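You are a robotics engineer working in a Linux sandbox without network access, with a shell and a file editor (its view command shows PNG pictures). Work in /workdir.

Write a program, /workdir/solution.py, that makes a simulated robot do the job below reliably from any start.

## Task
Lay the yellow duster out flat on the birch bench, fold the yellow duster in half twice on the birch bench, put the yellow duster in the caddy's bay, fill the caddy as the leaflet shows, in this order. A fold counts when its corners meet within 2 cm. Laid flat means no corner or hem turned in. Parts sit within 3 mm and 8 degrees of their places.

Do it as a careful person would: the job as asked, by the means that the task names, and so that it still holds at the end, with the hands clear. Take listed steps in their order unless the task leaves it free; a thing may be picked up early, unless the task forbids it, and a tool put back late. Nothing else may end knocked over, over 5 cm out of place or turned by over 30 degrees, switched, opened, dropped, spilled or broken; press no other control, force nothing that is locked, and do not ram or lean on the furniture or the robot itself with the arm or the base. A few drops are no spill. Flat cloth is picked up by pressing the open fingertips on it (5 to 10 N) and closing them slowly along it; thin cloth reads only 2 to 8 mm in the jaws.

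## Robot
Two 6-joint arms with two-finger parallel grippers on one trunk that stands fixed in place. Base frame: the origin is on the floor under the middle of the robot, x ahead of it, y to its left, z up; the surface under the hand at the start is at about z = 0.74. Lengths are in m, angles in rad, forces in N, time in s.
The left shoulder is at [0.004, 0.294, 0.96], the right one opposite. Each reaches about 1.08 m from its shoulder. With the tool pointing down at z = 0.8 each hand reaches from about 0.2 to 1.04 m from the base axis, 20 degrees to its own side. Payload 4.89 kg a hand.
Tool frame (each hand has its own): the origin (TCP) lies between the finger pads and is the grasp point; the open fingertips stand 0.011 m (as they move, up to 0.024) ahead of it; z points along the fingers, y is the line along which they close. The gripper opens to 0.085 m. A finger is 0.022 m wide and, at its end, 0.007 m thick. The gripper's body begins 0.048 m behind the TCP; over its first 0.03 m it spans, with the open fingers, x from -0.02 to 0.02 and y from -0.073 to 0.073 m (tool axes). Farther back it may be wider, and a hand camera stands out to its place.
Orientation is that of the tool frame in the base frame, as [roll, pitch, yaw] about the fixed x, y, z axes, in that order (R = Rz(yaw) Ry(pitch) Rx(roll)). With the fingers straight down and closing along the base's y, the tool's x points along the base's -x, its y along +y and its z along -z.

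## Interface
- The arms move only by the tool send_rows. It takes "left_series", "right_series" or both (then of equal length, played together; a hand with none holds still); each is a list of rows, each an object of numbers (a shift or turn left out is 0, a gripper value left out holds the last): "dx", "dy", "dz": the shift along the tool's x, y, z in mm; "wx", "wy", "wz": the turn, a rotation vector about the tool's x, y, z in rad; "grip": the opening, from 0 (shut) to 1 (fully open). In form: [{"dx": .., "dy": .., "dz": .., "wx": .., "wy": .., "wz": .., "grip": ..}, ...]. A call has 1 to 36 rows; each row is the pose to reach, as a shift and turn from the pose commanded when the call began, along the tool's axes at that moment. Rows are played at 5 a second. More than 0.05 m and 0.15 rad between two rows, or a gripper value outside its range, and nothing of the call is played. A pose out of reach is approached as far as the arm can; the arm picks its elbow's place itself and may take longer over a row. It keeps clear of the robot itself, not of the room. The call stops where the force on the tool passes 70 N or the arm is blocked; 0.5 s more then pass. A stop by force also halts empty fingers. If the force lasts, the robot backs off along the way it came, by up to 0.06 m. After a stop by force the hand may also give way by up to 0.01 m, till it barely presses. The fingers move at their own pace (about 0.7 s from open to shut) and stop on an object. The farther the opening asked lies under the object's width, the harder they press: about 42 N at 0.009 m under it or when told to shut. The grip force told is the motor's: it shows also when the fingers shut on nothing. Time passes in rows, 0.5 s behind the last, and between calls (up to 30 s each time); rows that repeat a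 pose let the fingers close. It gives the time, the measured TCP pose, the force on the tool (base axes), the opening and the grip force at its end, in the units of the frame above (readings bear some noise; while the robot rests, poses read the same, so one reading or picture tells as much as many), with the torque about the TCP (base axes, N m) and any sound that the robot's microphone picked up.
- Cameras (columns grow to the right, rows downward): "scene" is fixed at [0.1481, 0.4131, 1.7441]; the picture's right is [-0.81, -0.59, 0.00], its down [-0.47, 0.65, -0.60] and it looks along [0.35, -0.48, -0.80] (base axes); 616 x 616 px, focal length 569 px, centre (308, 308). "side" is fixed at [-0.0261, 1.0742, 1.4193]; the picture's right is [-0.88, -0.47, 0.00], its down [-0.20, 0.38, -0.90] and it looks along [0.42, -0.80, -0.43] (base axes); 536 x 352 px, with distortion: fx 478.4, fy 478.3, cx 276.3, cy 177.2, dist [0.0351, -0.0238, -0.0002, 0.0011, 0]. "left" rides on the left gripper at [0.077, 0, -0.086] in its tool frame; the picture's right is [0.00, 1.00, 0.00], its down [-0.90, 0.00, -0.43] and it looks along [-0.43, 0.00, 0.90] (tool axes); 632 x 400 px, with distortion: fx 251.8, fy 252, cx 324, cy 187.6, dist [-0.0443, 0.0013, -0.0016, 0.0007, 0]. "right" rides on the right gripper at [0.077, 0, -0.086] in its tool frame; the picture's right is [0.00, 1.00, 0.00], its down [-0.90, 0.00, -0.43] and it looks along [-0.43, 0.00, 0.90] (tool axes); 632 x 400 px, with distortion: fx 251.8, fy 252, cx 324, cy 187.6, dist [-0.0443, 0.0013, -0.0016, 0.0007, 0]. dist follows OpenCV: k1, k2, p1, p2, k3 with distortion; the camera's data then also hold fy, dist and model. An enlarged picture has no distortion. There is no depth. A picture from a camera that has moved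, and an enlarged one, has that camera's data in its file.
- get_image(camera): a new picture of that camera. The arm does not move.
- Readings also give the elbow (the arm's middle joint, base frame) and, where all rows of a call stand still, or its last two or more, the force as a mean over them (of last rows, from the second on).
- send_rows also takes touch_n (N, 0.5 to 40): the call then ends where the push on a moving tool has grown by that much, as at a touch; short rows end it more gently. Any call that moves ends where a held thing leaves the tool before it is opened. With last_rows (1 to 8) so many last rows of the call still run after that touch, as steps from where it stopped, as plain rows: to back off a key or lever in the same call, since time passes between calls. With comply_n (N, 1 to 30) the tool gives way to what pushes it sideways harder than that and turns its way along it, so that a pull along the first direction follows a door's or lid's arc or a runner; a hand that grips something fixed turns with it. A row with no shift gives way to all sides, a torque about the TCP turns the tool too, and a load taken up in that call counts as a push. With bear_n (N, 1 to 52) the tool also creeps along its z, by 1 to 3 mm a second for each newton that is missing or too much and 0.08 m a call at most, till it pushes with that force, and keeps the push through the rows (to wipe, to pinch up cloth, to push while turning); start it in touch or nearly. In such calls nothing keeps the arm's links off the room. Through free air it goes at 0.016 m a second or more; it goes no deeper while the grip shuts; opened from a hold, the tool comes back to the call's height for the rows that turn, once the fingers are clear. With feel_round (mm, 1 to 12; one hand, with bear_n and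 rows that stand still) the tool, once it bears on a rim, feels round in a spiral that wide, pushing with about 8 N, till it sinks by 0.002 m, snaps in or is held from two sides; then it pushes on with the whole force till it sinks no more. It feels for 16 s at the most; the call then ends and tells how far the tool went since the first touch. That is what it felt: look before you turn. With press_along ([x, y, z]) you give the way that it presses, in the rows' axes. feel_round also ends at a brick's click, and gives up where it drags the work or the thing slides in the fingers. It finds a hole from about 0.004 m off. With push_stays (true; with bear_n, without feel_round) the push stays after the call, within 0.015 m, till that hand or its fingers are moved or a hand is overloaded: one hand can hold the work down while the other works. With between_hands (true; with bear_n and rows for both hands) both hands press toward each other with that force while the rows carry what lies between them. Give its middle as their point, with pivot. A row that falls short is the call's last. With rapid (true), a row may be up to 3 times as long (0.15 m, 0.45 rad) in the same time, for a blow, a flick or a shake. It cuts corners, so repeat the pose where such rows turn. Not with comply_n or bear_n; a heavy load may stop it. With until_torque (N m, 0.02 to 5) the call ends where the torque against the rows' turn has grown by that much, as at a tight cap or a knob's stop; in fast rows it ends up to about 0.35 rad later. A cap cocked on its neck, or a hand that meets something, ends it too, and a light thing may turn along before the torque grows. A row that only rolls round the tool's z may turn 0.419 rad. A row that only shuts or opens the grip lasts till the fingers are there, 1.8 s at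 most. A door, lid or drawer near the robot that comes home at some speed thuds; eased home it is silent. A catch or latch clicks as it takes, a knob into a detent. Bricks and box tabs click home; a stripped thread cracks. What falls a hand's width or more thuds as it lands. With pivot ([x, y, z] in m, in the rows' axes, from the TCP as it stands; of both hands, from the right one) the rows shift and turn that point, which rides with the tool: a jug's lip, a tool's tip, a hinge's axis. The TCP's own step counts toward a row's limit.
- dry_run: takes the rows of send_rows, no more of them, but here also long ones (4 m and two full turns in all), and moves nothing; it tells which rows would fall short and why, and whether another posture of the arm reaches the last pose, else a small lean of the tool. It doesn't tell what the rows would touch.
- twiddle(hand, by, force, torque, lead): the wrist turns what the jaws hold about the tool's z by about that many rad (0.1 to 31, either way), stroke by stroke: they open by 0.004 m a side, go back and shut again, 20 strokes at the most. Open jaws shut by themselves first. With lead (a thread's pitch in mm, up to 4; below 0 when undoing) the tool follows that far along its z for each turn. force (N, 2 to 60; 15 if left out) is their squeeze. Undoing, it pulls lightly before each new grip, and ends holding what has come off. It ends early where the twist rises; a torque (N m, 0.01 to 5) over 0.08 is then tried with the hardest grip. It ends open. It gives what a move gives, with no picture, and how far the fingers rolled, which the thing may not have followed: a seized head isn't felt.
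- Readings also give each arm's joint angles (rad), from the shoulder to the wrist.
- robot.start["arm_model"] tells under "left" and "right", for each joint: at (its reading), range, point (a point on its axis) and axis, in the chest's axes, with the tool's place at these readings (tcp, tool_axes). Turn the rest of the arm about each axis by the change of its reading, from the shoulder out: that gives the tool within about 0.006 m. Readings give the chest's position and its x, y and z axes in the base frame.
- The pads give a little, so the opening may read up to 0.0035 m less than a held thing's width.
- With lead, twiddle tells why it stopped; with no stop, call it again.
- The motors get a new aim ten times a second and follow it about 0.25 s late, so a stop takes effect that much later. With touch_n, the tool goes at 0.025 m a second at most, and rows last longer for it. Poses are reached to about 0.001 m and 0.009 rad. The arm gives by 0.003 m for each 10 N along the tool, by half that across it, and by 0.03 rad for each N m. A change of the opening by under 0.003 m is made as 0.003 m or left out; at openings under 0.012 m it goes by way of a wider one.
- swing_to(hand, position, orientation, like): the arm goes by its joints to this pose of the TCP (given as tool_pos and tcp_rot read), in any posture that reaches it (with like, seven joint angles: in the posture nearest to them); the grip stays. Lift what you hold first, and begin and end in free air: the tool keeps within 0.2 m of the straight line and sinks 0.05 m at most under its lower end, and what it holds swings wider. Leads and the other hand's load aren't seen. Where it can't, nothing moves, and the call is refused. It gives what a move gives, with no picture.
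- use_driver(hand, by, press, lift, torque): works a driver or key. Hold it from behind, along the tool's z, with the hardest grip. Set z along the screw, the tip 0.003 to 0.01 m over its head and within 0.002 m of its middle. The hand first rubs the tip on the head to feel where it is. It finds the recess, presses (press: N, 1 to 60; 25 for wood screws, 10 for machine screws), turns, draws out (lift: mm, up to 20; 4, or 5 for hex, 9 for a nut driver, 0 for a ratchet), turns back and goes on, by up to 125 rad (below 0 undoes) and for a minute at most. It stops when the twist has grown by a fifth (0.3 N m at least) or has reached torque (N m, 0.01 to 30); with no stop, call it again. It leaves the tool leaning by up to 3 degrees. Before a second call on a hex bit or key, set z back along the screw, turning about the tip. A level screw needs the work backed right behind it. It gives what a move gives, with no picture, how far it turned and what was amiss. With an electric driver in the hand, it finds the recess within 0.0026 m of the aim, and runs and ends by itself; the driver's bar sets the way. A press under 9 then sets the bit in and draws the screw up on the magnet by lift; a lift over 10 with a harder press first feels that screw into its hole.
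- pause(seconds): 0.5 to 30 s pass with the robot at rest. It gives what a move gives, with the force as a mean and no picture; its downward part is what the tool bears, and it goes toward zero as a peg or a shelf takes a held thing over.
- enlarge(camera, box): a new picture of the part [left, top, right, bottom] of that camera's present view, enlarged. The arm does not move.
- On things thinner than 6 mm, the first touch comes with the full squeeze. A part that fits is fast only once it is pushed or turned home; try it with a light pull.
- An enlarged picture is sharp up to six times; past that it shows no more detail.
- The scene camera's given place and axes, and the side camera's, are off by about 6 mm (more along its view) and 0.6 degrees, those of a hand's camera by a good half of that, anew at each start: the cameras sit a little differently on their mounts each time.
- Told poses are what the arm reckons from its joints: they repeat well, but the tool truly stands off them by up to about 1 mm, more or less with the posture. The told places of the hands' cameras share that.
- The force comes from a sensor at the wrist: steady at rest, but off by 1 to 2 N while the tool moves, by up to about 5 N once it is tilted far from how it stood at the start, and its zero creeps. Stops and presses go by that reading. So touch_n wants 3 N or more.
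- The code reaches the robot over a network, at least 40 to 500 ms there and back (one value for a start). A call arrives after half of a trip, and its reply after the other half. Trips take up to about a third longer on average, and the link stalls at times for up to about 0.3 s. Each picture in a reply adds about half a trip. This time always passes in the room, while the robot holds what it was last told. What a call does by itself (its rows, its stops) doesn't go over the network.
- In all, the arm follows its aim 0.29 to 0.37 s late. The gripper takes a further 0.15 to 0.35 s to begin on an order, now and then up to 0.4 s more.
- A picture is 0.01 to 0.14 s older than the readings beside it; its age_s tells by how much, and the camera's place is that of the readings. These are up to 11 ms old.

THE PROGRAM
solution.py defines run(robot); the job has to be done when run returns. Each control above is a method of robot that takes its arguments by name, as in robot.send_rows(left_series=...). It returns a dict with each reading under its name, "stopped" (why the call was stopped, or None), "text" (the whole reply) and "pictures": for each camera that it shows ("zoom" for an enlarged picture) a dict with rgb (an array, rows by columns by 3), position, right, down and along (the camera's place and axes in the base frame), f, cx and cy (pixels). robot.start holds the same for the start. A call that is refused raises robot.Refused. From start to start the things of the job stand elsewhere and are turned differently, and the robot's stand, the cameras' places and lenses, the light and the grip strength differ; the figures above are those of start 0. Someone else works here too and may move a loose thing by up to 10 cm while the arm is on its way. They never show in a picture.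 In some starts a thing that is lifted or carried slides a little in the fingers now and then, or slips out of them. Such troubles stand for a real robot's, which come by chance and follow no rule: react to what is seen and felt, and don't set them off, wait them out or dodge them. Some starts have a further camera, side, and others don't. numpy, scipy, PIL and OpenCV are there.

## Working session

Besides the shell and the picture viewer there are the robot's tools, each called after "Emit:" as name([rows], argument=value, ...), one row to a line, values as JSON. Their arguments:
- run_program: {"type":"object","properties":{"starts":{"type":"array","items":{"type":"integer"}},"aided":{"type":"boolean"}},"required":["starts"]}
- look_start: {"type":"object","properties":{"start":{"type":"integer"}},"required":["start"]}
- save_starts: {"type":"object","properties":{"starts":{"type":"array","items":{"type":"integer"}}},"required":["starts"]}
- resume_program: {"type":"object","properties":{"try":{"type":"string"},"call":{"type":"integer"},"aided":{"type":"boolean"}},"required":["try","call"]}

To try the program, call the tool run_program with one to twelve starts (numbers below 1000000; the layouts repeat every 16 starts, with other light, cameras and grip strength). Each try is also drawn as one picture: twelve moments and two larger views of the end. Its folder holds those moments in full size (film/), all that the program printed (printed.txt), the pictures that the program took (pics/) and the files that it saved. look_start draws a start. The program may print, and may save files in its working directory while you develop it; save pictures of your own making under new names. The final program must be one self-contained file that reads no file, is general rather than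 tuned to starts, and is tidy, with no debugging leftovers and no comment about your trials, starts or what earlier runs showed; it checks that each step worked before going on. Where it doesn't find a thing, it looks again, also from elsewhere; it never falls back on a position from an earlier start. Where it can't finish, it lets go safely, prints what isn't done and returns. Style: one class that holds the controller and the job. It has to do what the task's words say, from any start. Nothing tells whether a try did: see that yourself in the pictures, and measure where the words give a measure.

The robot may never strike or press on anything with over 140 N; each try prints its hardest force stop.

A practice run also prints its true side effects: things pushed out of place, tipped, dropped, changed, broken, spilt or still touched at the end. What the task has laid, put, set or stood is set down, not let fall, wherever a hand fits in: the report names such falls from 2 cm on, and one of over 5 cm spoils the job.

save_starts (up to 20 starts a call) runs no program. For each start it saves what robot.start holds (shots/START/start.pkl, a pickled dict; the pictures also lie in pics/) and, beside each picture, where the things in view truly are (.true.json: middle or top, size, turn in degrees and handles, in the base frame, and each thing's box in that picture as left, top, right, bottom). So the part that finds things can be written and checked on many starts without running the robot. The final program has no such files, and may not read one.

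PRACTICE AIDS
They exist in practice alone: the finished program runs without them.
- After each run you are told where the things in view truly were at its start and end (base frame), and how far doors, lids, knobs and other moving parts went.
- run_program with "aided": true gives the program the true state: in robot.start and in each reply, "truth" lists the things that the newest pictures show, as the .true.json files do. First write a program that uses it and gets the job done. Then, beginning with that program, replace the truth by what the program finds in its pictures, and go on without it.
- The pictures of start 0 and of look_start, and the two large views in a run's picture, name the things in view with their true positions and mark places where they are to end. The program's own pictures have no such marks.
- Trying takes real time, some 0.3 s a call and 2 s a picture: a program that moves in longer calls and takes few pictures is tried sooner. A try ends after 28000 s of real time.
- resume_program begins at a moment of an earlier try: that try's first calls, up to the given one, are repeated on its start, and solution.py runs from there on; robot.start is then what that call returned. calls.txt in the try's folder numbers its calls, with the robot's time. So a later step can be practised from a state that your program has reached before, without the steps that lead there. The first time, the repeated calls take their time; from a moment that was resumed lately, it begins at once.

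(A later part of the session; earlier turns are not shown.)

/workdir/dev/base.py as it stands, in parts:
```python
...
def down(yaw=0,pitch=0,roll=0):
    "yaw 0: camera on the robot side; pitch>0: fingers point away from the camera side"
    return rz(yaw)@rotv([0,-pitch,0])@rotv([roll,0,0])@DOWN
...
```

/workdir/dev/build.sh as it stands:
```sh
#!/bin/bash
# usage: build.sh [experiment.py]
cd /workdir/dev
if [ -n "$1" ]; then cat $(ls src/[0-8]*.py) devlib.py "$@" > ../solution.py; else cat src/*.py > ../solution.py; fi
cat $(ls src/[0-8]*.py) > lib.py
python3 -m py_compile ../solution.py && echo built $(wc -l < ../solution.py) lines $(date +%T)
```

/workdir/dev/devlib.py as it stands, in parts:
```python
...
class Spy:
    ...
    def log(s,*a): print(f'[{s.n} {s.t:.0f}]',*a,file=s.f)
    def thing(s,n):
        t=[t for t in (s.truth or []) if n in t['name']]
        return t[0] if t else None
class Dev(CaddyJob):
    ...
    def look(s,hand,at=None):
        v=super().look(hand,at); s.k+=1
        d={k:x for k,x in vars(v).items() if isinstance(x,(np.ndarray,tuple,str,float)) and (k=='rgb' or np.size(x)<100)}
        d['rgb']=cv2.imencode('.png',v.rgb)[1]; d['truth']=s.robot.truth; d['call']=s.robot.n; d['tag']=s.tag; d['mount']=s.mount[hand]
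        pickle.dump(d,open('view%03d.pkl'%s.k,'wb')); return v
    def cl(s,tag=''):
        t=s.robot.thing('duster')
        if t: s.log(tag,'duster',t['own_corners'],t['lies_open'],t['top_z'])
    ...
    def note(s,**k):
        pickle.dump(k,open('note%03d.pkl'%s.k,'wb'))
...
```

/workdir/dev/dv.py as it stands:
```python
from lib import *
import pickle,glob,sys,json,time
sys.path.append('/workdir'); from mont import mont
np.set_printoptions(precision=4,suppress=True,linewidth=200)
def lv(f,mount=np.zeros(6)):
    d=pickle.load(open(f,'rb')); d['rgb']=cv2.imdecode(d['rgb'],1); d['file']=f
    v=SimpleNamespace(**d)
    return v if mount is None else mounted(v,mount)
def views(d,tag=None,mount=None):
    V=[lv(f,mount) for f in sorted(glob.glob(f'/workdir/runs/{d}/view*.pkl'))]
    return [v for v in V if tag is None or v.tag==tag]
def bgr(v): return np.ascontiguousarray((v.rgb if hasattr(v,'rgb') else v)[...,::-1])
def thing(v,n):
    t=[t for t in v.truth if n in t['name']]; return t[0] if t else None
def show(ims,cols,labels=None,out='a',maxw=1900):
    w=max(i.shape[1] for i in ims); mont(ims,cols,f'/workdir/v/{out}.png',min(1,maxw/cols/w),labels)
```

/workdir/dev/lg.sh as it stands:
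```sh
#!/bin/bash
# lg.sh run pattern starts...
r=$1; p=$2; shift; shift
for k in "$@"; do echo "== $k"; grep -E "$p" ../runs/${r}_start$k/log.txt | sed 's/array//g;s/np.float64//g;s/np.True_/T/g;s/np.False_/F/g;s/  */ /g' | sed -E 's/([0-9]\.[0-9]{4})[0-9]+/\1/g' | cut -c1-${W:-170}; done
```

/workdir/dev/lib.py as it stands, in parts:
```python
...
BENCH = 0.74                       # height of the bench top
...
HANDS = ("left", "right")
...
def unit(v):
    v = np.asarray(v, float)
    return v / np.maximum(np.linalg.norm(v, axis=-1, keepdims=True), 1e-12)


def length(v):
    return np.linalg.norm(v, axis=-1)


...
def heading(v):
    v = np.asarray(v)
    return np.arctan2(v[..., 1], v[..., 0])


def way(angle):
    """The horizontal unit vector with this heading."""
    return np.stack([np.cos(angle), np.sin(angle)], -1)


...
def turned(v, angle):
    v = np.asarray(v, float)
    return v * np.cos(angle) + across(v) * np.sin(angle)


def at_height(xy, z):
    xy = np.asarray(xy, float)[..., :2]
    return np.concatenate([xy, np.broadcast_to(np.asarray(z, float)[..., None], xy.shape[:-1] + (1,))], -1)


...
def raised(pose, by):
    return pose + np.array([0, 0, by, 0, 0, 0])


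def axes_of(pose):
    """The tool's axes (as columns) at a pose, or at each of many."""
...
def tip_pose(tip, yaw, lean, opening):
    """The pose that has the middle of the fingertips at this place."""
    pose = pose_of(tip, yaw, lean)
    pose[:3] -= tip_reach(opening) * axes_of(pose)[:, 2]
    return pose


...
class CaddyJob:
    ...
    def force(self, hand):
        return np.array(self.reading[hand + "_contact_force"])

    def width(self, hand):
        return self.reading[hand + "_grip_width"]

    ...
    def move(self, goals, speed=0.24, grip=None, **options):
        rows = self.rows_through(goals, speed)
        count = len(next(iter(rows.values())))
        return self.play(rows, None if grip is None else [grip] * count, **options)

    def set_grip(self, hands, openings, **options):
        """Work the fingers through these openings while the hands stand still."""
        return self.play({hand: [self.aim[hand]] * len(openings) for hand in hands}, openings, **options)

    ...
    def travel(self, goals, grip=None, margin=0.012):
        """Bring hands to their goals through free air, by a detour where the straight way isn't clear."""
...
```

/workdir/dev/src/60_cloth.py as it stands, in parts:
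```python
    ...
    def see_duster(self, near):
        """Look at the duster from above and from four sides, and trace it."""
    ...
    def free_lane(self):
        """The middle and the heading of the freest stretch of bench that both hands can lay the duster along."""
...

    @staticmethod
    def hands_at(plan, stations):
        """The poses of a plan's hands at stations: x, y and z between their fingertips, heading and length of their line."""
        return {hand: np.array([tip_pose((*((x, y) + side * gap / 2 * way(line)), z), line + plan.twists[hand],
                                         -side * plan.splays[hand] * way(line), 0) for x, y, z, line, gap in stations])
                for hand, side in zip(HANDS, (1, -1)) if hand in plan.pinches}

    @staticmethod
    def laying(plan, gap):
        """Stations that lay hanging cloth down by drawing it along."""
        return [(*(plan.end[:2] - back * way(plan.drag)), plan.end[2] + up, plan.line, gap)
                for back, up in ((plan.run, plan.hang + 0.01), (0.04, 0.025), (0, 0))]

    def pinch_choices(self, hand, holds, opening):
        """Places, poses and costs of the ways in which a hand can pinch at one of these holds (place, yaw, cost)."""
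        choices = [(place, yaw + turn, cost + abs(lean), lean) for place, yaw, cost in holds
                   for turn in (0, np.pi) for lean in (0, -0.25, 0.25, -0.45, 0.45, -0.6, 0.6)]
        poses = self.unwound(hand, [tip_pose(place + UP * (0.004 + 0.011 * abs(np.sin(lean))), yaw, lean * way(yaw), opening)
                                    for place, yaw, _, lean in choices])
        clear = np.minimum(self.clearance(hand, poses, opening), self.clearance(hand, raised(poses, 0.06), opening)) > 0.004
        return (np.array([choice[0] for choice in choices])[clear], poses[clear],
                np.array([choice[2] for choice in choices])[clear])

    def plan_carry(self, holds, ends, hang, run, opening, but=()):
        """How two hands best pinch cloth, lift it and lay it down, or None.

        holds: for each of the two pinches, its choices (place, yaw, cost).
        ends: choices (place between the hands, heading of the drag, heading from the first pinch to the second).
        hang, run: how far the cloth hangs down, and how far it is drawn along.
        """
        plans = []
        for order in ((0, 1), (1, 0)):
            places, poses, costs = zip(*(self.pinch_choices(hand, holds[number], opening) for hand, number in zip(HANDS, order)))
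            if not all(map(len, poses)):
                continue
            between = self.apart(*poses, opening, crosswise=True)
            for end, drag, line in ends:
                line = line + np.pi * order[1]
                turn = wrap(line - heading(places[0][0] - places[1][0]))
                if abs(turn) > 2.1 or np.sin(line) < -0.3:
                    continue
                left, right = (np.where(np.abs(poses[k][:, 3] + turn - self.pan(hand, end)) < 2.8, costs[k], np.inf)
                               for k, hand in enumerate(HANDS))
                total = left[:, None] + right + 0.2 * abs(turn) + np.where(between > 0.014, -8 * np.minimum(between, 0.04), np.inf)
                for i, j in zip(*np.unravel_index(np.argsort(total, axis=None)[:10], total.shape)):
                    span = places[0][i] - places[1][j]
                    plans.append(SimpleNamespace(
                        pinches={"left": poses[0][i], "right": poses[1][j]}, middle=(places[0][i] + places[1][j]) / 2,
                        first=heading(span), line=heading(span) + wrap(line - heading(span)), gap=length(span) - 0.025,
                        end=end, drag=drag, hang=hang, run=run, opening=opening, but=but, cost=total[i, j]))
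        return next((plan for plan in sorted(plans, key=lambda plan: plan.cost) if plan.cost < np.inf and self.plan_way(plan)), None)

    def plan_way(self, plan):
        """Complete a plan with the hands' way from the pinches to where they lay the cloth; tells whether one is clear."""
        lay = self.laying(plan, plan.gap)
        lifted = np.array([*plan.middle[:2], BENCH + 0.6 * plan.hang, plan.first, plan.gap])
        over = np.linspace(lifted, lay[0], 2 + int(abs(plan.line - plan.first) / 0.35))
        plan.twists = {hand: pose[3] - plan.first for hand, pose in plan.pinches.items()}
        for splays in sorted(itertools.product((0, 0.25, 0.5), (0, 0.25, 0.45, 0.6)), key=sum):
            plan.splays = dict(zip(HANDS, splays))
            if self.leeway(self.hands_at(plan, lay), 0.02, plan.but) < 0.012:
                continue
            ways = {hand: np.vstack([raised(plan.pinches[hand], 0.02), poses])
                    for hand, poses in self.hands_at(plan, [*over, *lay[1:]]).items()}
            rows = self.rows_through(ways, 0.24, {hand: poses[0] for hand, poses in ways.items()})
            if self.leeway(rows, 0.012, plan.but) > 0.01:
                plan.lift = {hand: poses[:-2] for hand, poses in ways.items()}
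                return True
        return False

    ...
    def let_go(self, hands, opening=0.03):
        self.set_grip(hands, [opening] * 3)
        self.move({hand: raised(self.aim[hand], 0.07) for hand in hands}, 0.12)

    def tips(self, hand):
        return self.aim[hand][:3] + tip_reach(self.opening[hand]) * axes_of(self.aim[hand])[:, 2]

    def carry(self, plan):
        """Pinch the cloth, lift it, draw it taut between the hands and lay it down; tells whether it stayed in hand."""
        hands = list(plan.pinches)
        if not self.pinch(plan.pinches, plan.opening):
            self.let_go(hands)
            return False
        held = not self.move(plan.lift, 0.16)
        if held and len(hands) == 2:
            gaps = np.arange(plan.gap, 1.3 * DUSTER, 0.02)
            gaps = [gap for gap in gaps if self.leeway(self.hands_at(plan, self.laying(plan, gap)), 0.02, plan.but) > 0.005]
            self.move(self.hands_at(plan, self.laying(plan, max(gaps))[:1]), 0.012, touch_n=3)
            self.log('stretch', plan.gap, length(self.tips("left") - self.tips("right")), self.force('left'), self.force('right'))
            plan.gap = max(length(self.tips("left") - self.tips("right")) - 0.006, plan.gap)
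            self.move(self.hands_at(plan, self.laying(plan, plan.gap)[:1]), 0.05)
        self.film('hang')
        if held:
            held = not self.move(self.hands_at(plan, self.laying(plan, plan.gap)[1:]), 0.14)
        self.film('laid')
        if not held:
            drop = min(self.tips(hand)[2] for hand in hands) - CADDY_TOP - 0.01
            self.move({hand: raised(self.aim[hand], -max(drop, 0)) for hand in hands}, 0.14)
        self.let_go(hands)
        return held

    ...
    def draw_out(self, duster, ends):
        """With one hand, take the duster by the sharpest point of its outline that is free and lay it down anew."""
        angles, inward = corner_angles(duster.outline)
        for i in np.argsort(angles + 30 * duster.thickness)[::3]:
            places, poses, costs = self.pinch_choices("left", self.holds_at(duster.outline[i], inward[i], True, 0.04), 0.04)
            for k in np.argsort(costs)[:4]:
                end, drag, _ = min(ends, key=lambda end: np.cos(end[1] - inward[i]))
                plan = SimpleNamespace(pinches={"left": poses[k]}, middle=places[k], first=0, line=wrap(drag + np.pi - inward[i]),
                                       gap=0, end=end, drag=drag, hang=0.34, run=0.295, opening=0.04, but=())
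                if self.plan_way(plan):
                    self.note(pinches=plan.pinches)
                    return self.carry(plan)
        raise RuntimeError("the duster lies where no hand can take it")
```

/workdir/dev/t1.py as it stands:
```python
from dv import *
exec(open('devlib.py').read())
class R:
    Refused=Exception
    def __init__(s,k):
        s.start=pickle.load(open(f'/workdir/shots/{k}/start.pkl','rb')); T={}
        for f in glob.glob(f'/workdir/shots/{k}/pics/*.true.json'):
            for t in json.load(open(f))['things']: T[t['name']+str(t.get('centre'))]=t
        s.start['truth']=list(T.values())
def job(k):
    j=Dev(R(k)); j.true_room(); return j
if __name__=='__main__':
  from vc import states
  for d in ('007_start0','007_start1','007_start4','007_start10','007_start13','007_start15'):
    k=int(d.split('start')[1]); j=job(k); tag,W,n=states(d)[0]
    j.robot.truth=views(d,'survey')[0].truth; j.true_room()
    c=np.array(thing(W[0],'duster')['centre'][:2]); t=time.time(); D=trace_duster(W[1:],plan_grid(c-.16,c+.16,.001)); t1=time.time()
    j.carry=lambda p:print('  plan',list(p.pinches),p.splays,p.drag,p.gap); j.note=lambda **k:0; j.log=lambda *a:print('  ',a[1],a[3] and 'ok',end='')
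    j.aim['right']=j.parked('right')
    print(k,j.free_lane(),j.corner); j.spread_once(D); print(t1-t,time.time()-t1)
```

```bash
cd /workdir/dev; ./lg.sh 009 'V|open|duster|!' 10; python3 - <<'E'
from dv import *
V=views('009_start10')[1:]
show([bgr(v) for v in V],4,[v.tag+str(i//2) for i,v in enumerate(V)],maxw=1700)
E
tail -8 ../runs/009_start10/calls.txt
```

```text
== 10
[1 0] duster [[0.353, 0.17, 0.748], [0.617, 0.171, 0.744], [0.614, 0.435, 0.743], [0.357, 0.443, 0.742]] 0.91 0.761
[4 222] V 0 0.026 0.04 7 3 9 -> w 0.0026 F [ 0.8 -1.1 1.3] tipz 0.7418
[6 225] open F [-0.8 -0.3 6.4] w 0.0464
[8 227] duster [[0.35, 0.169, 0.751], [0.614, 0.166, 0.744], [0.614, 0.435, 0.742], [0.349, 0.432, 0.742]] 0.92 0.757
[11 240] V 3 0.026 0.04 7 3 9 -> w 0.0 F [1.2 0.3 2.1] tipz 0.7418
[13 244] open F [0. 0.3 2.3] w 0.0464
[15 246] duster [[0.346, 0.167, 0.749], [0.616, 0.169, 0.744], [0.61, 0.442, 0.741], [0.348, 0.438, 0.743]] 0.96 0.753
[18 262] V 0 0.026 0.04 7 8 9 -> w 0.0019 F [-1.3 0.1 0.3] tipz 0.7413
[20 265] open F [-0.2 -0.7 2.3] w 0.0461
[22 267] duster [[0.342, 0.168, 0.749], [0.607, 0.164, 0.744], [0.612, 0.438, 0.741], [0.34, 0.427, 0.743]] 0.93 0.756
[25 281] V 3 0.026 0.04 10 6 9 -> w 0.0 F [1.4 0.1 1.1] tipz 0.7415
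[27 285] open F [ 0.1 -0.2 2.3] w 0.0461
[29 286] duster [[0.333, 0.17, 0.747], [0.607, 0.17, 0.744], [0.604, 0.443, 0.741], [0.339, 0.442, 0.742]] 0.98 0.751
[32 309] V 0 0.032 0.04 7 6 16 -> w 0.0016 F [-2.5 -0.7 1.4] tipz 0.7416
[34 314] open F [-0.7 -0.1 4.1] w 0.0464
[36 315] duster [[0.329, 0.176, 0.747], [0.6, 0.167, 0.744], [0.606, 0.441, 0.741], [0.334, 0.438, 0.742]] 0.97 0.75
[39 327] V 3 0.026 0.03 7 6 7 -> w 0.0 F [0.4 0.1 0.8] tipz 0.7414
[41 331] open F [-3.2 -1.2 19.1] w 0.0365
[43 333] duster [[0.33, 0.172, 0.748], [0.601, 0.169, 0.744], [0.603, 0.443, 0.741], [0.335, 0.443, 0.741]] 0.97 0.749
[46 349] V 2 0.026 0.04 7 6 9 -> w 0.0019 F [-2.2 -0.2 11.9] tipz 0.7411
[48 352] open F [-1.1 -0.3 5.1] w 0.0467
[50 354] duster [[0.334, 0.174, 0.746], [0.607, 0.182, 0.744], [0.605, 0.446, 0.749], [0.343, 0.447, 0.741]] 0.94 0.755
[53 368] V 1 0.026 0.04 7 6 9 -> w 0.0026 F [0. 1.3 7.3] tipz 0.7412
[55 372] open F [-1.5 0.3 5.3] w 0.0464
[57 374] duster [[0.347, 0.166, 0.747], [0.612, 0.178, 0.743], [0.615, 0.443, 0.744], [0.341, 0.438, 0.741]] 0.96 0.752
146 354.1 s enlarge
147 357.4 s send_rows
148 359.0 s send_rows
149 368.2 s send_rows
150 368.4 s enlarge
151 372.5 s send_rows
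152 374.1 s send_rows
153 374.3 s enlarge
```

View /workdir/v/a.png

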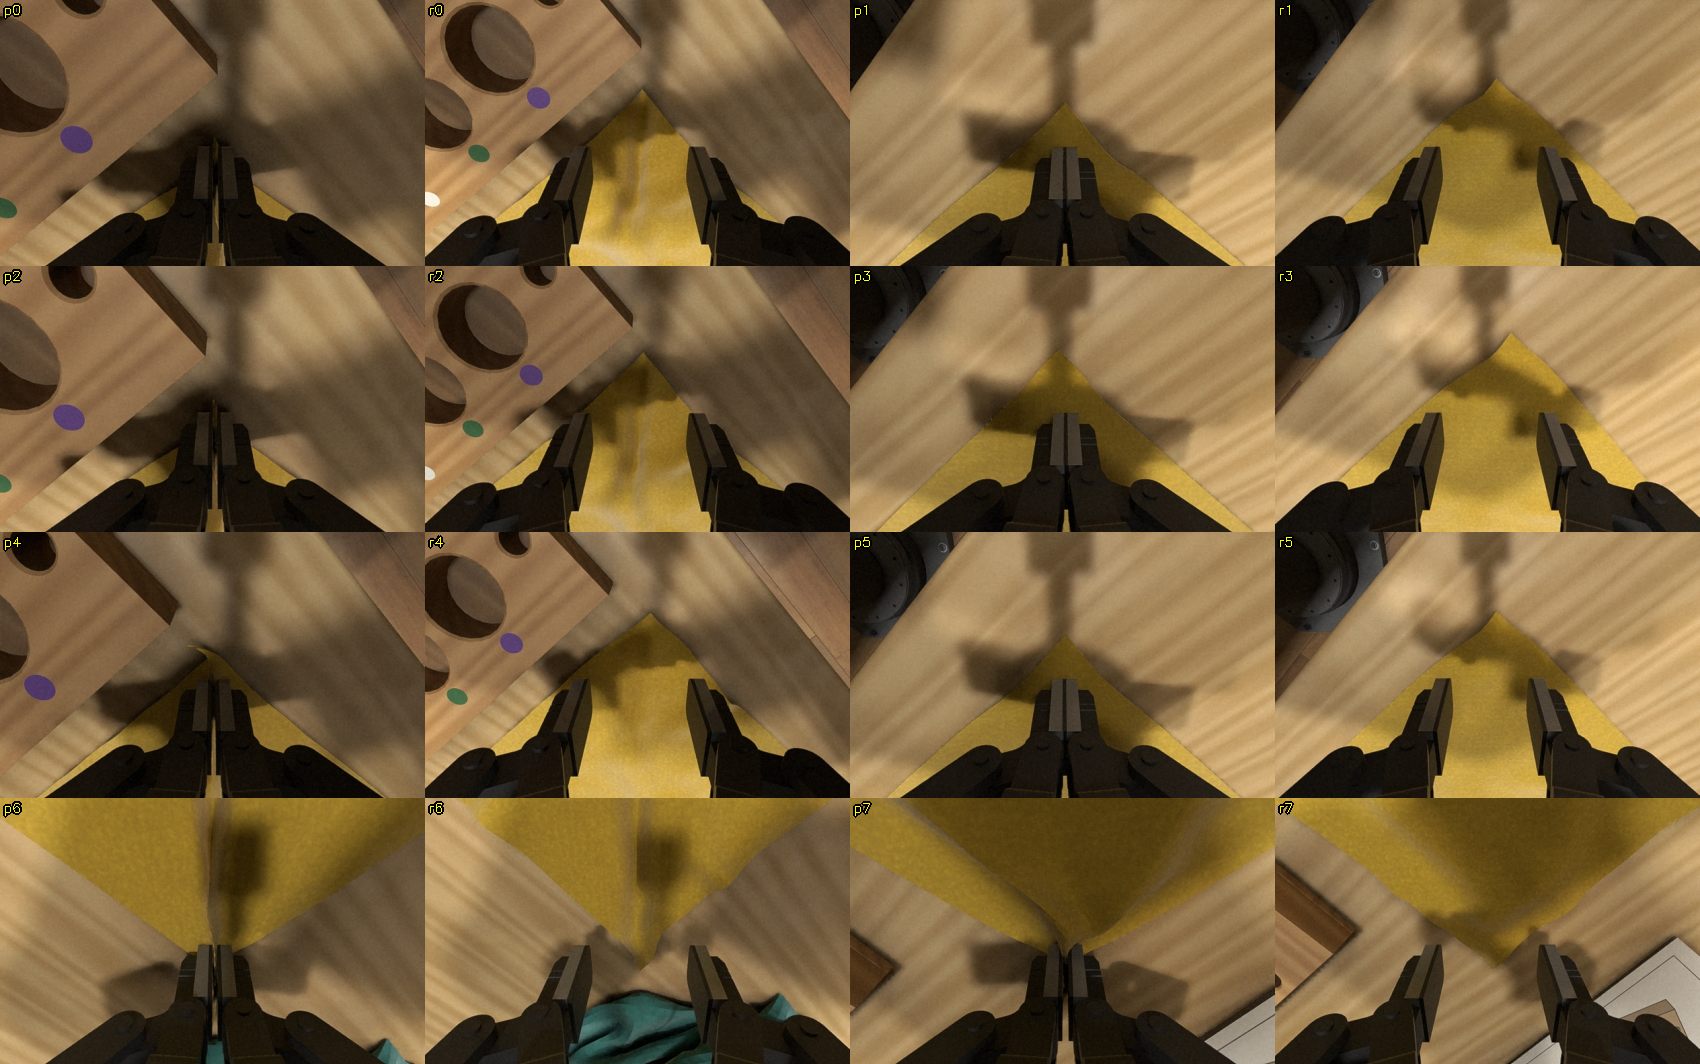

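```bash
cd /workdir/dev
python3 - <<'E'
s=open('src/60_cloth.py').read()
a=s.index("    @staticmethod\n    def hands_at"); b=s.index("    def pinch_choices")
s=s[:a]+'''    @staticmethod
    def hands_at(plan, stations):
        """The poses of a plan's hands at stations.

        A station is the place between their fingertips, the heading and length of their line, and their lean backward.
        """
        return {hand: np.array([tip_pose((*((x, y) + side * gap / 2 * way(line)), z), line + plan.twists[hand],
                                         -side * plan.splays[hand] * way(line) - tilt * way(plan.drag), 0)
                                for x, y, z, line, gap, tilt in stations])
                for hand, side in zip(HANDS, (1, -1)) if hand in plan.pinches}

    @staticmethod
    def laying(plan, gap):
        """Stations that lay hanging cloth down by drawing it along."""
        return [(*(plan.end[:2] - back * way(plan.drag)), plan.end[2] + up, plan.line, gap, tilt * plan.tilt)
                for back, up, tilt in ((plan.run, plan.hang + 0.01, 0), (0.04, 0.025, 1), (0, 0, 1))]

'''+s[b:]
s=s.replace("def plan_carry(self, holds, ends, hang, run, opening, but=()):","def plan_carry(self, holds, ends, hang, run, opening, tilt=0.0, but=()):")
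s=s.replace("opening=opening, but=but,","opening=opening, tilt=tilt, but=but,").replace("opening=0.04, but=())","opening=0.04, tilt=0, but=())")
s=s.replace("plan.first, plan.gap])","plan.first, plan.gap, 0])")
s=s.replace('''        self.let_go(hands)
        return held
''','''        if plan.tilt:
            self.set_grip(hands, [0.014] * 3)
            self.move({hand: self.aim[hand] - np.r_[0.05 * axes_of(self.aim[hand])[:, 2], 0, 0, 0] for hand in hands}, 0.06)
        else:
            self.let_go(hands)
        return held
''')
s+='''
    def fold(self, corners, sides):
        """Halve the cloth: pinch it along the line between the middles of two opposite sides, lift it and lay it down."""
        middle, yaw = self.free_lane()
        plans = []
        for side in sides:
            a, b, c, d = np.roll(corners, -side, 0)
            first, second, hang = (a + b) / 2, (c + d) / 2, (length(b - a) + length(d - c)) / 4
            holds = [[(at_height(place + 0.016 * unit(other - place), BENCH), heading(other - place), 0)]
                     for place, other in ((first, second), (second, first))]
            ends = [(at_height(middle + 0.04 * way(drag), BENCH + 0.012), drag, drag + turn)
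                    for drag in (yaw, yaw + np.pi) for turn in (-np.pi / 2, np.pi / 2)]
            plans.append(self.plan_carry(holds, ends, hang, hang + 0.025, 0.05, 0.6))
        plan = min(filter(None, plans), key=lambda plan: plan.cost)
        self.log('fold', plan.pinches, plan.splays, plan.drag)
        self.note(pinches=plan.pinches)
        return self.carry(plan)
'''
open('src/60_cloth.py','w').write(s)
s=open('src/35_duster.py').read()
s+='''

def four_corners(outline):
    """The corners (anticlockwise) of a four-sided outline."""
    slant = np.radians(cv2.minAreaRect(np.float32(outline))[2]) + np.pi / 4
    return outline[np.argmax(outline @ way(slant + np.arange(4) * np.pi / 2).T, 0)]
'''
open('src/35_duster.py','w').write(s)
E
cat > e6.py <<'E'
def run(robot):
    j=Dev(robot,'008_start10'); h='left'; j.filming=True
    def C(): return np.array(j.robot.thing('duster')['own_corners'])
    def snap(tag):
        j.tag=tag; P=j.tips(h); j.look(h,P+np.array([[a,b,0] for a in(-.05,.05) for b in(-.05,.05)]))
    j.look(h); j.cl()
    for k,ins,w,turn,deep in ((3,.026,.04,0,.0005),(3,.026,.04,0,.003),(3,.032,.04,0.785,.001),(3,.034,.055,0,.001)):
        c=C(); u=heading(c.mean(0)-c[k]); yaw=u+turn
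        P=c[k,:2]+ins*way(u) if not turn else c[k,:2]+0.014*way(yaw)+0.028*way(yaw-np.pi/2)
        p=tip_pose(at_height(P,BENCH-deep),yaw,(0,0),w)
        j.travel({h:raised(p,0.04)},w); j.move({h:[raised(p,0.006)]},0.1); j.move({h:[p]},0.02)
        F=[j.force(h)[2]]
        for a in np.linspace(w,0,5)[1:]:
            j.set_grip([h],[a+w/8,a]); F.append((float(j.force(h)[2]),j.width(h)))
        j.log('V',k,ins,w,turn,deep,'-> w',j.width(h),'F',F); snap('p'); ok=j.width(h)>0.001
        j.set_grip([h],[0]+[*np.linspace(0.012,w+0.006,6)]+[w+0.006]*2)
        j.move({h:raised(j.aim[h],0.04)},0.1); snap('r'); j.cl()
        if ok: break
    spot=j.free_lane()[0]
    j.tag='fo0'; d=j.see_duster(spot); j.cl(); c=four_corners(d.outline); j.log('corners',c.tolist())
    j.log('ok',j.fold(c,(0,1)))
    j.tag='fo1'; d=j.see_duster(spot); j.cl(); c=four_corners(d.outline)
    j.log('ok',j.fold(c,[int(length(c[1]-c[0])<length(c[2]-c[1]))]))
    j.tag='fo2'; d=j.see_duster(spot); j.cl()
E
./build.sh e6.py; cat > t5.py <<'E'
from t1 import *
for k in range(0,16,3):
    j=job(k); j.carry=lambda p:print('  plan',p.splays,round(p.drag,2),round(p.gap,3),round(p.line-p.first,2),round(p.cost,2)); j.note=j.log=lambda *a,**k:0
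    m,y=j.free_lane(); print(k,m,y)
    for sz,sides in (((.14,.14),(0,1)),((.07,.14),(1,))):
        c=m+turned(np.array([[-1,-1],[1,-1],[1,1],[-1,1]])*sz,y)
        try: j.fold(c,sides)
        except ValueError as e: print('  none')
E
python3 t5.py
```

```text
built 918 lines 14:41:54
0 [0.44  0.385] -1.1102230246251565e-16
  plan {'left': 0, 'right': 0} -0.0 0.223 0.0 -0.32
  none
3 [0.58  0.265] -1.1102230246251565e-16
  plan {'left': 0, 'right': 0.25} -0.0 0.223 0.0 -0.32
  plan {'left': 0.25, 'right': 0.45} -0.0 0.083 1.57 0.63
6 [0.48  0.335] -1.1102230246251565e-16
  plan {'left': 0, 'right': 0} -0.0 0.223 0.0 -0.32
  plan {'left': 0.25, 'right': 0.45} -0.0 0.083 1.57 0.63
9 [0.58  0.275] -1.1102230246251565e-16
  plan {'left': 0, 'right': 0.25} -0.0 0.223 0.0 -0.32
  plan {'left': 0.25, 'right': 0.45} 3.14 0.083 1.57 0.63
12 [0.57  0.295] -1.1102230246251565e-16
  plan {'left': 0, 'right': 0.25} -0.0 0.223 0.0 -0.32
  plan {'left': 0.25, 'right': 0.45} 3.14 0.083 1.57 0.63
15 [0.55  0.345] -0.15000000000000008
  plan {'left': 0, 'right': 0.25} -0.15 0.223 0.0 -0.32
  plan {'left': 0.5, 'right': 0.25} -0.15 0.083 1.57 0.63
```

```bash
cd /workdir/dev; sed -i 's/gap=length(span) - 0.025,/gap=length(span) - (0.004 if tilt else 0.025),/' src/60_cloth.py; ./build.sh e6.py
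```

```text
built 918 lines 14:42:09
```

Emit:
resume_program(try="008_start10", call=96, aided=true)

```text
start 10: the program ran to its end; ended at 380 s after 97 calls; force stops 3, the hardest at 70 N; side effects: none; picture: runs/010_start10/film.png
truly, at the start (base frame, m): yellow duster middle [0.517, 0.228, 0.756], its own corners [[0.521, 0.203, 0.744], [0.434, 0.223, 0.741], [0.528, 0.167, 0.766], [0.654, 0.203, 0.741]], 29% lying open; birch bench top [0.685, 0.02, 0.74], turned 90.0 degrees; caddy's bay top [0.417, -0.087, 0.747], turned 176.0 degrees; finishing caddy middle [0.421, -0.02, 0.754], turned 176.0 degrees; pine stain bottle middle [0.391, -0.357, 0.783], turned -82.0 degrees; cherry stain bottle middle [0.453, -0.412, 0.783], turned 93.0 degrees; mahogany stain bottle middle [0.458, -0.261, 0.783], turned -150.0 degrees; walnut stain bottle middle [0.558, -0.407, 0.783], turned 169.0 degrees; ebony stain bottle middle [0.488, -0.342, 0.783], turned -11.0 degrees; clear wax jar middle [0.376, -0.414, 0.772], turned 133.0 degrees; dark wax jar middle [0.593, -0.254, 0.772], turned -109.0 degrees; gilt cream jar middle [0.348, -0.249, 0.772], turned -50.0 degrees; stubby wax brush middle [0.583, -0.304, 0.81], turned -93.0 degrees; stubby wax brush middle [0.58, -0.368, 0.81], turned -93.0 degrees; stain board middle [0.477, -0.331, 0.756], turned -93.0 degrees; caddy leaflet middle [0.786, 0.079, 0.873], turned -83.0 degrees
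truly, at the end (base frame, m): yellow duster middle [0.452, 0.312, 0.748], its own corners [[0.365, 0.372, 0.747], [0.376, 0.368, 0.741], [0.382, 0.354, 0.741], [0.419, 0.39, 0.742]], 27% lying open; birch bench top [0.685, 0.02, 0.74], turned 90.0 degrees; caddy's bay top [0.417, -0.087, 0.747], turned 176.0 degrees; finishing caddy middle [0.421, -0.02, 0.754], turned 176.0 degrees; pine stain bottle middle [0.391, -0.357, 0.783], turned -82.0 degrees; cherry stain bottle middle [0.453, -0.412, 0.783], turned 93.0 degrees; mahogany stain bottle middle [0.458, -0.261, 0.783], turned -150.0 degrees; walnut stain bottle middle [0.558, -0.407, 0.783], turned 169.0 degrees; ebony stain bottle middle [0.488, -0.342, 0.783], turned -11.0 degrees; clear wax jar middle [0.376, -0.414, 0.772], turned 133.0 degrees; dark wax jar middle [0.593, -0.254, 0.772], turned -109.0 degrees; gilt cream jar middle [0.348, -0.249, 0.772], turned -50.0 degrees; stubby wax brush middle [0.583, -0.304, 0.81], turned -93.0 degrees; stubby wax brush middle [0.58, -0.368, 0.81], turned -93.0 degrees; stain board middle [0.477, -0.331, 0.756], turned -93.0 degrees; teal t-shirt middle [0.653, 0.545, 0.774], its own corners (two of the hem, then the upper outer ends) [[0.722, 0.545, 0.742], [0.666, 0.545, 0.741], [0.625, 0.639, 0.741], [0.712, 0.463, 0.745]], the middle of its top edge [0.562, 0.551, 0.741], 21% lying open
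```

```bash
cd /workdir/dev; wc -l src/*.py devlib.py e*.py; cat src/00_head.py src/10_geom.py src/20_cam.py
```

```text
   21 src/00_head.py
  144 src/10_geom.py
   65 src/20_cam.py
  106 src/30_caddy.py
   82 src/35_duster.py
  132 src/50_ctl.py
   80 src/55_room.py
  197 src/60_cloth.py
    4 src/90_run.py
   67 devlib.py
   23 e1.py
   50 e2.py
   23 e3.py
   13 e4.py
   16 e5.py
   24 e6.py
 1047 total
"""Lay out and fold a duster, put it in a caddy, and fill the caddy with bottles, jars and brushes.

A hand's pose is the vector [x, y, z, yaw, lean x, lean y]: the tool points down, is turned by
yaw about the vertical (at 0 its camera is on the robot's side) and then leans so that the
fingers point along the horizontal vector 'lean', by that vector's length in rad.
"""
import itertools
from types import SimpleNamespace

import cv2
import numpy as np
from scipy import ndimage, optimize, spatial
from scipy.spatial.transform import Rotation

BENCH = 0.74                       # height of the bench top
BENCH_SIZE = (0.81, 1.31)
SHELF = (0.6, 0.55)                # its front edge, behind and above the front edge of the bench
HANDS = ("left", "right")
OPEN = 0.085
DOWN = np.diag([-1.0, 1.0, -1.0])
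UP = np.array([0.0, 0.0, 1.0])


# ---------------------------------------------------------------- geometry

def unit(v):
    v = np.asarray(v, float)
    return v / np.maximum(np.linalg.norm(v, axis=-1, keepdims=True), 1e-12)


def length(v):
    return np.linalg.norm(v, axis=-1)


def wrap(angle):
    return (angle + np.pi) % (2 * np.pi) - np.pi


def heading(v):
    v = np.asarray(v)
    return np.arctan2(v[..., 1], v[..., 0])


def way(angle):
    """The horizontal unit vector with this heading."""
    return np.stack([np.cos(angle), np.sin(angle)], -1)


def across(v):
    """A horizontal vector turned a quarter turn to the left."""
    v = np.asarray(v)
    return np.stack([-v[..., 1], v[..., 0]], -1)


def turned(v, angle):
    v = np.asarray(v, float)
    return v * np.cos(angle) + across(v) * np.sin(angle)


def at_height(xy, z):
    xy = np.asarray(xy, float)[..., :2]
    return np.concatenate([xy, np.broadcast_to(np.asarray(z, float)[..., None], xy.shape[:-1] + (1,))], -1)


def pose_of(place, yaw=0.0, lean=(0.0, 0.0)):
    return np.array([*place, yaw, *lean], float)


def raised(pose, by):
    return pose + np.array([0, 0, by, 0, 0, 0])


def axes_of(pose):
    """The tool's axes (as columns) at a pose, or at each of many."""
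    pose = np.asarray(pose, float)
    flat = pose.reshape(-1, 6)
    swing = Rotation.from_rotvec(np.stack([flat[:, 5], -flat[:, 4], 0 * flat[:, 4]], 1))
    twist = Rotation.from_rotvec(flat[:, 3:4] * UP)
    return ((swing * twist).as_matrix() @ DOWN).reshape(pose.shape[:-1] + (3, 3))


def pose_from(place, axes):
    lean = unit(axes[:2, 2]) * np.arccos(np.clip(-axes[2, 2], -1, 1))
    twist = Rotation.from_rotvec([-lean[1], lean[0], 0]).as_matrix() @ axes @ DOWN
    return pose_of(place, heading(twist[:, 0]), lean)


def tip_reach(opening):
    """How far the fingertips stand ahead of the TCP at this opening."""
    return np.sqrt(0.0575 ** 2 - (opening / 2 - 0.0055) ** 2) - 0.033


def tip_pose(tip, yaw, lean, opening):
    """The pose that has the middle of the fingertips at this place."""
    pose = pose_of(tip, yaw, lean)
    pose[:3] -= tip_reach(opening) * axes_of(pose)[:, 2]
    return pose


def hand_balls(opening):
    """Balls (x, y, z, radius in the tool frame) that cover the gripper and its camera."""
    half, tip = opening / 2, tip_reach(opening)
    balls = [(0, 0, -0.092, 0.040), (0, 0, -0.125, 0.042), (0.05, 0, -0.112, 0.018)]
    balls += [(0.082 + dx, dy, -0.098 + dx * 0.48, 0.019) for dx in (-0.011, 0.011) for dy in (-0.011, 0.011)]
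    for side in (-1, 1):
        balls += [(x, side * (half + 0.0037), tip - z, 0.0037)
                  for x in (-0.0075, 0, 0.0075) for z in (0.0037, 0.010, 0.017, 0.025, 0.033)]
        balls += [(x, side * (half + y), tip - z, r) for x in (-0.007, 0.007)
                  for y, z, r in ((0.006, 0.030, 0.006), (0.009, 0.039, 0.008), (0.018, 0.048, 0.009),
                                  (0.024, 0.058, 0.008))]
        balls += [(0, side * (0.045 + half * 0.35), -0.062, 0.016), (0, side * (0.012 + half / 2), -0.058, 0.02)]
    return np.array(balls)


def arm_balls(shoulder, poses):
    """Balls that cover the arm at each pose, their radii, and how far each pose is within reach.

    The arm is solved in the posture that it starts in, with the elbow up.
    """
    side = np.sign(shoulder[1])
    axes = axes_of(poses)
    along = axes[:, :, 2]
    wrist = poses[:, :3] - 0.242 * along
    span = length(wrist[:, :2] - shoulder[:2])
    pan = heading(wrist[:, :2] - shoulder[:2]) + side * np.arcsin(np.minimum(0.134 / span, 1))
    ahead = at_height(way(pan), 0.0)
    inward = -side * np.cross(UP, ahead)
    link = unit(np.cross(along, -side * inward))
    knuckle = wrist - 0.1 * link
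    out, up = np.sum((knuckle - shoulder) * ahead, 1), knuckle[:, 2] - shoulder[2]
    reach = np.hypot(out, up)
    rise = np.arctan2(up, out) + np.arccos(np.clip((0.425 ** 2 + reach ** 2 - 0.392 ** 2) / (0.85 * reach), -1, 1))
    elbow = shoulder + 0.425 * (np.cos(rise)[:, None] * ahead + np.sin(rise)[:, None] * UP)
    forearm_end = knuckle - 0.134 * inward
    roll = np.arctan2(np.sum(np.cross(link, axes[:, :, 0]) * along, 1), -np.sum(link * axes[:, :, 0], 1))
    within = np.min([0.812 - reach, reach - 0.16, out - 0.07, span - 0.19, (2.98 - np.abs(roll)) * 0.1], 0)
    capsules = [(shoulder + 0.04 * inward, shoulder + 0.16 * inward, 0.062, 3),
                (shoulder + 0.138 * inward, elbow + 0.138 * inward, 0.052, 8),
                (elbow + 0.15 * inward, elbow + 0.02 * inward, 0.06, 3),
                (elbow + 0.007 * inward, forearm_end + 0.007 * inward, 0.041, 10),
                (forearm_end - 0.013 * inward, knuckle, 0.042, 5),
                (knuckle - 0.02 * link, wrist, 0.042, 4),
                (wrist - 0.02 * along, wrist + 0.09 * along, 0.043, 4)]
    centres = np.stack([a + (b - a) * t for a, b, _, n in capsules for t in np.linspace(0, 1, n)], 1)
    return centres, np.array([r for _, _, r, n in capsules for _ in range(n)]), within


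def box_gap(points, centre, yaw, half):
    """Distance of points from a box that is turned about the vertical."""
    offset = points - centre
    local = np.concatenate([turned(offset[..., :2], -yaw), offset[..., 2:]], -1)
    beyond = np.abs(local) - half
    return length(np.maximum(beyond, 0)) + np.minimum(beyond.max(-1), 0)


def hull_gap(points, faces):
    """Distance of points from a convex body, by the planes of its faces."""
    return (points @ faces[:, :3].T + faces[:, 3]).max(-1)


def cylinder_gap(points, foot, axis, height, radius):
    offset = points - foot
    up = offset @ axis
    beyond = np.stack([length(offset - up[..., None] * axis) - radius, np.abs(up - height / 2) - height / 2], -1)
    return length(np.maximum(beyond, 0)) + np.minimum(beyond.max(-1), 0)


# ---------------------------------------------------------------- pictures

def project(view, points):
    """Pixel places (column, row) of points in a view."""
    local = (np.asarray(points, float) - view.eye) @ view.axes.T
    depth = np.maximum(local[..., 2], 1e-3)
    x, y = np.clip(local[..., 0] / depth, -2, 2), np.clip(local[..., 1] / depth, -2, 2)
    k1, k2, p1, p2, k3 = view.dist
    r2 = x * x + y * y
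    gain = 1 + r2 * (k1 + r2 * (k2 + r2 * k3))
    u = x * gain + 2 * p1 * x * y + p2 * (r2 + 2 * x * x)
    v = y * gain + p1 * (r2 + 2 * y * y) + 2 * p2 * x * y
    return np.stack([u * view.focal[0], v * view.focal[1]], -1) + view.centre


def sample(image, pixels):
    """An image's values at pixel places, zero outside of it."""
    flat = np.asarray(pixels, np.float32).reshape(-1, 2)
    count = len(flat)
    grid = np.resize(flat, (-(-count // 1024), 1024, 2))
    values = cv2.remap(image, grid, None, cv2.INTER_LINEAR).reshape((-1,) + image.shape[2:])
    return values[:count].reshape(np.shape(pixels)[:-1] + image.shape[2:])


def plan_grid(low, high, step):
    """The places (x, y) of the cells of a map of the bench; rows run along x."""
    return np.stack(np.meshgrid(np.arange(low[0], high[0], step), np.arange(low[1], high[1], step), indexing="ij"), -1)


def tones(rgb):
    """Log brightness, redness (red over green) and yellowness (green over blue) of colours."""
    logs = np.log(np.asarray(rgb, np.float32) + 4)
    return np.stack([logs.mean(-1), logs[..., 0] - logs[..., 1], logs[..., 1] - logs[..., 2]], -1)


def height_map(views, grid, heights):
    """For each cell of a map, the height at which the grain of the surface agrees best between views, and how well."""
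    greys = [np.log(view.rgb.astype(np.float32).sum(-1) + 12) for view in views]
    scores = []
    for height in heights:
        grains = []
        for view, grey in zip(views, greys):
            grain = sample(grey, project(view, at_height(grid, height)))
            grain = cv2.GaussianBlur(grain, (0, 0), 0.6) - cv2.GaussianBlur(grain, (0, 0), 2.0)
            grains.append(grain / np.sqrt(cv2.GaussianBlur(grain * grain, (0, 0), 2.2) + 1e-7))
        products = np.sum(grains, 0) ** 2 - np.sum(np.square(grains), 0)
        scores.append(cv2.GaussianBlur(products / (len(views) * (len(views) - 1)), (0, 0), 3.0))
    weights = np.exp(25 * (scores - np.max(scores, 0))) * (np.abs(heights[:, None, None] - heights[np.argmax(scores, 0)]) < 0.003)
    return np.tensordot(heights, weights, 1) / weights.sum(0), np.max(scores, 0)


def mounted(view, mount):
    """The view with its camera shifted and turned by the mount's error, in the camera's axes."""
    axes = Rotation.from_rotvec(mount[3:]).as_matrix() @ view.told_axes
    return SimpleNamespace(**{**vars(view), "eye": view.told_eye + mount[:3] @ view.told_axes, "axes": axes})


def view_from(picture):
    left, _, right = np.linalg.svd(np.array([picture["right"], picture["down"], picture["along"]], float))
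    return SimpleNamespace(rgb=np.ascontiguousarray(picture["rgb"]), told_eye=np.array(picture["position"], float),
                           told_axes=left @ right, focal=(picture["f"], picture.get("fy", picture["f"])),
                           centre=np.array([picture["cx"], picture["cy"]]) - 0.5,
                           dist=np.array(picture.get("dist", np.zeros(5)), float))
```

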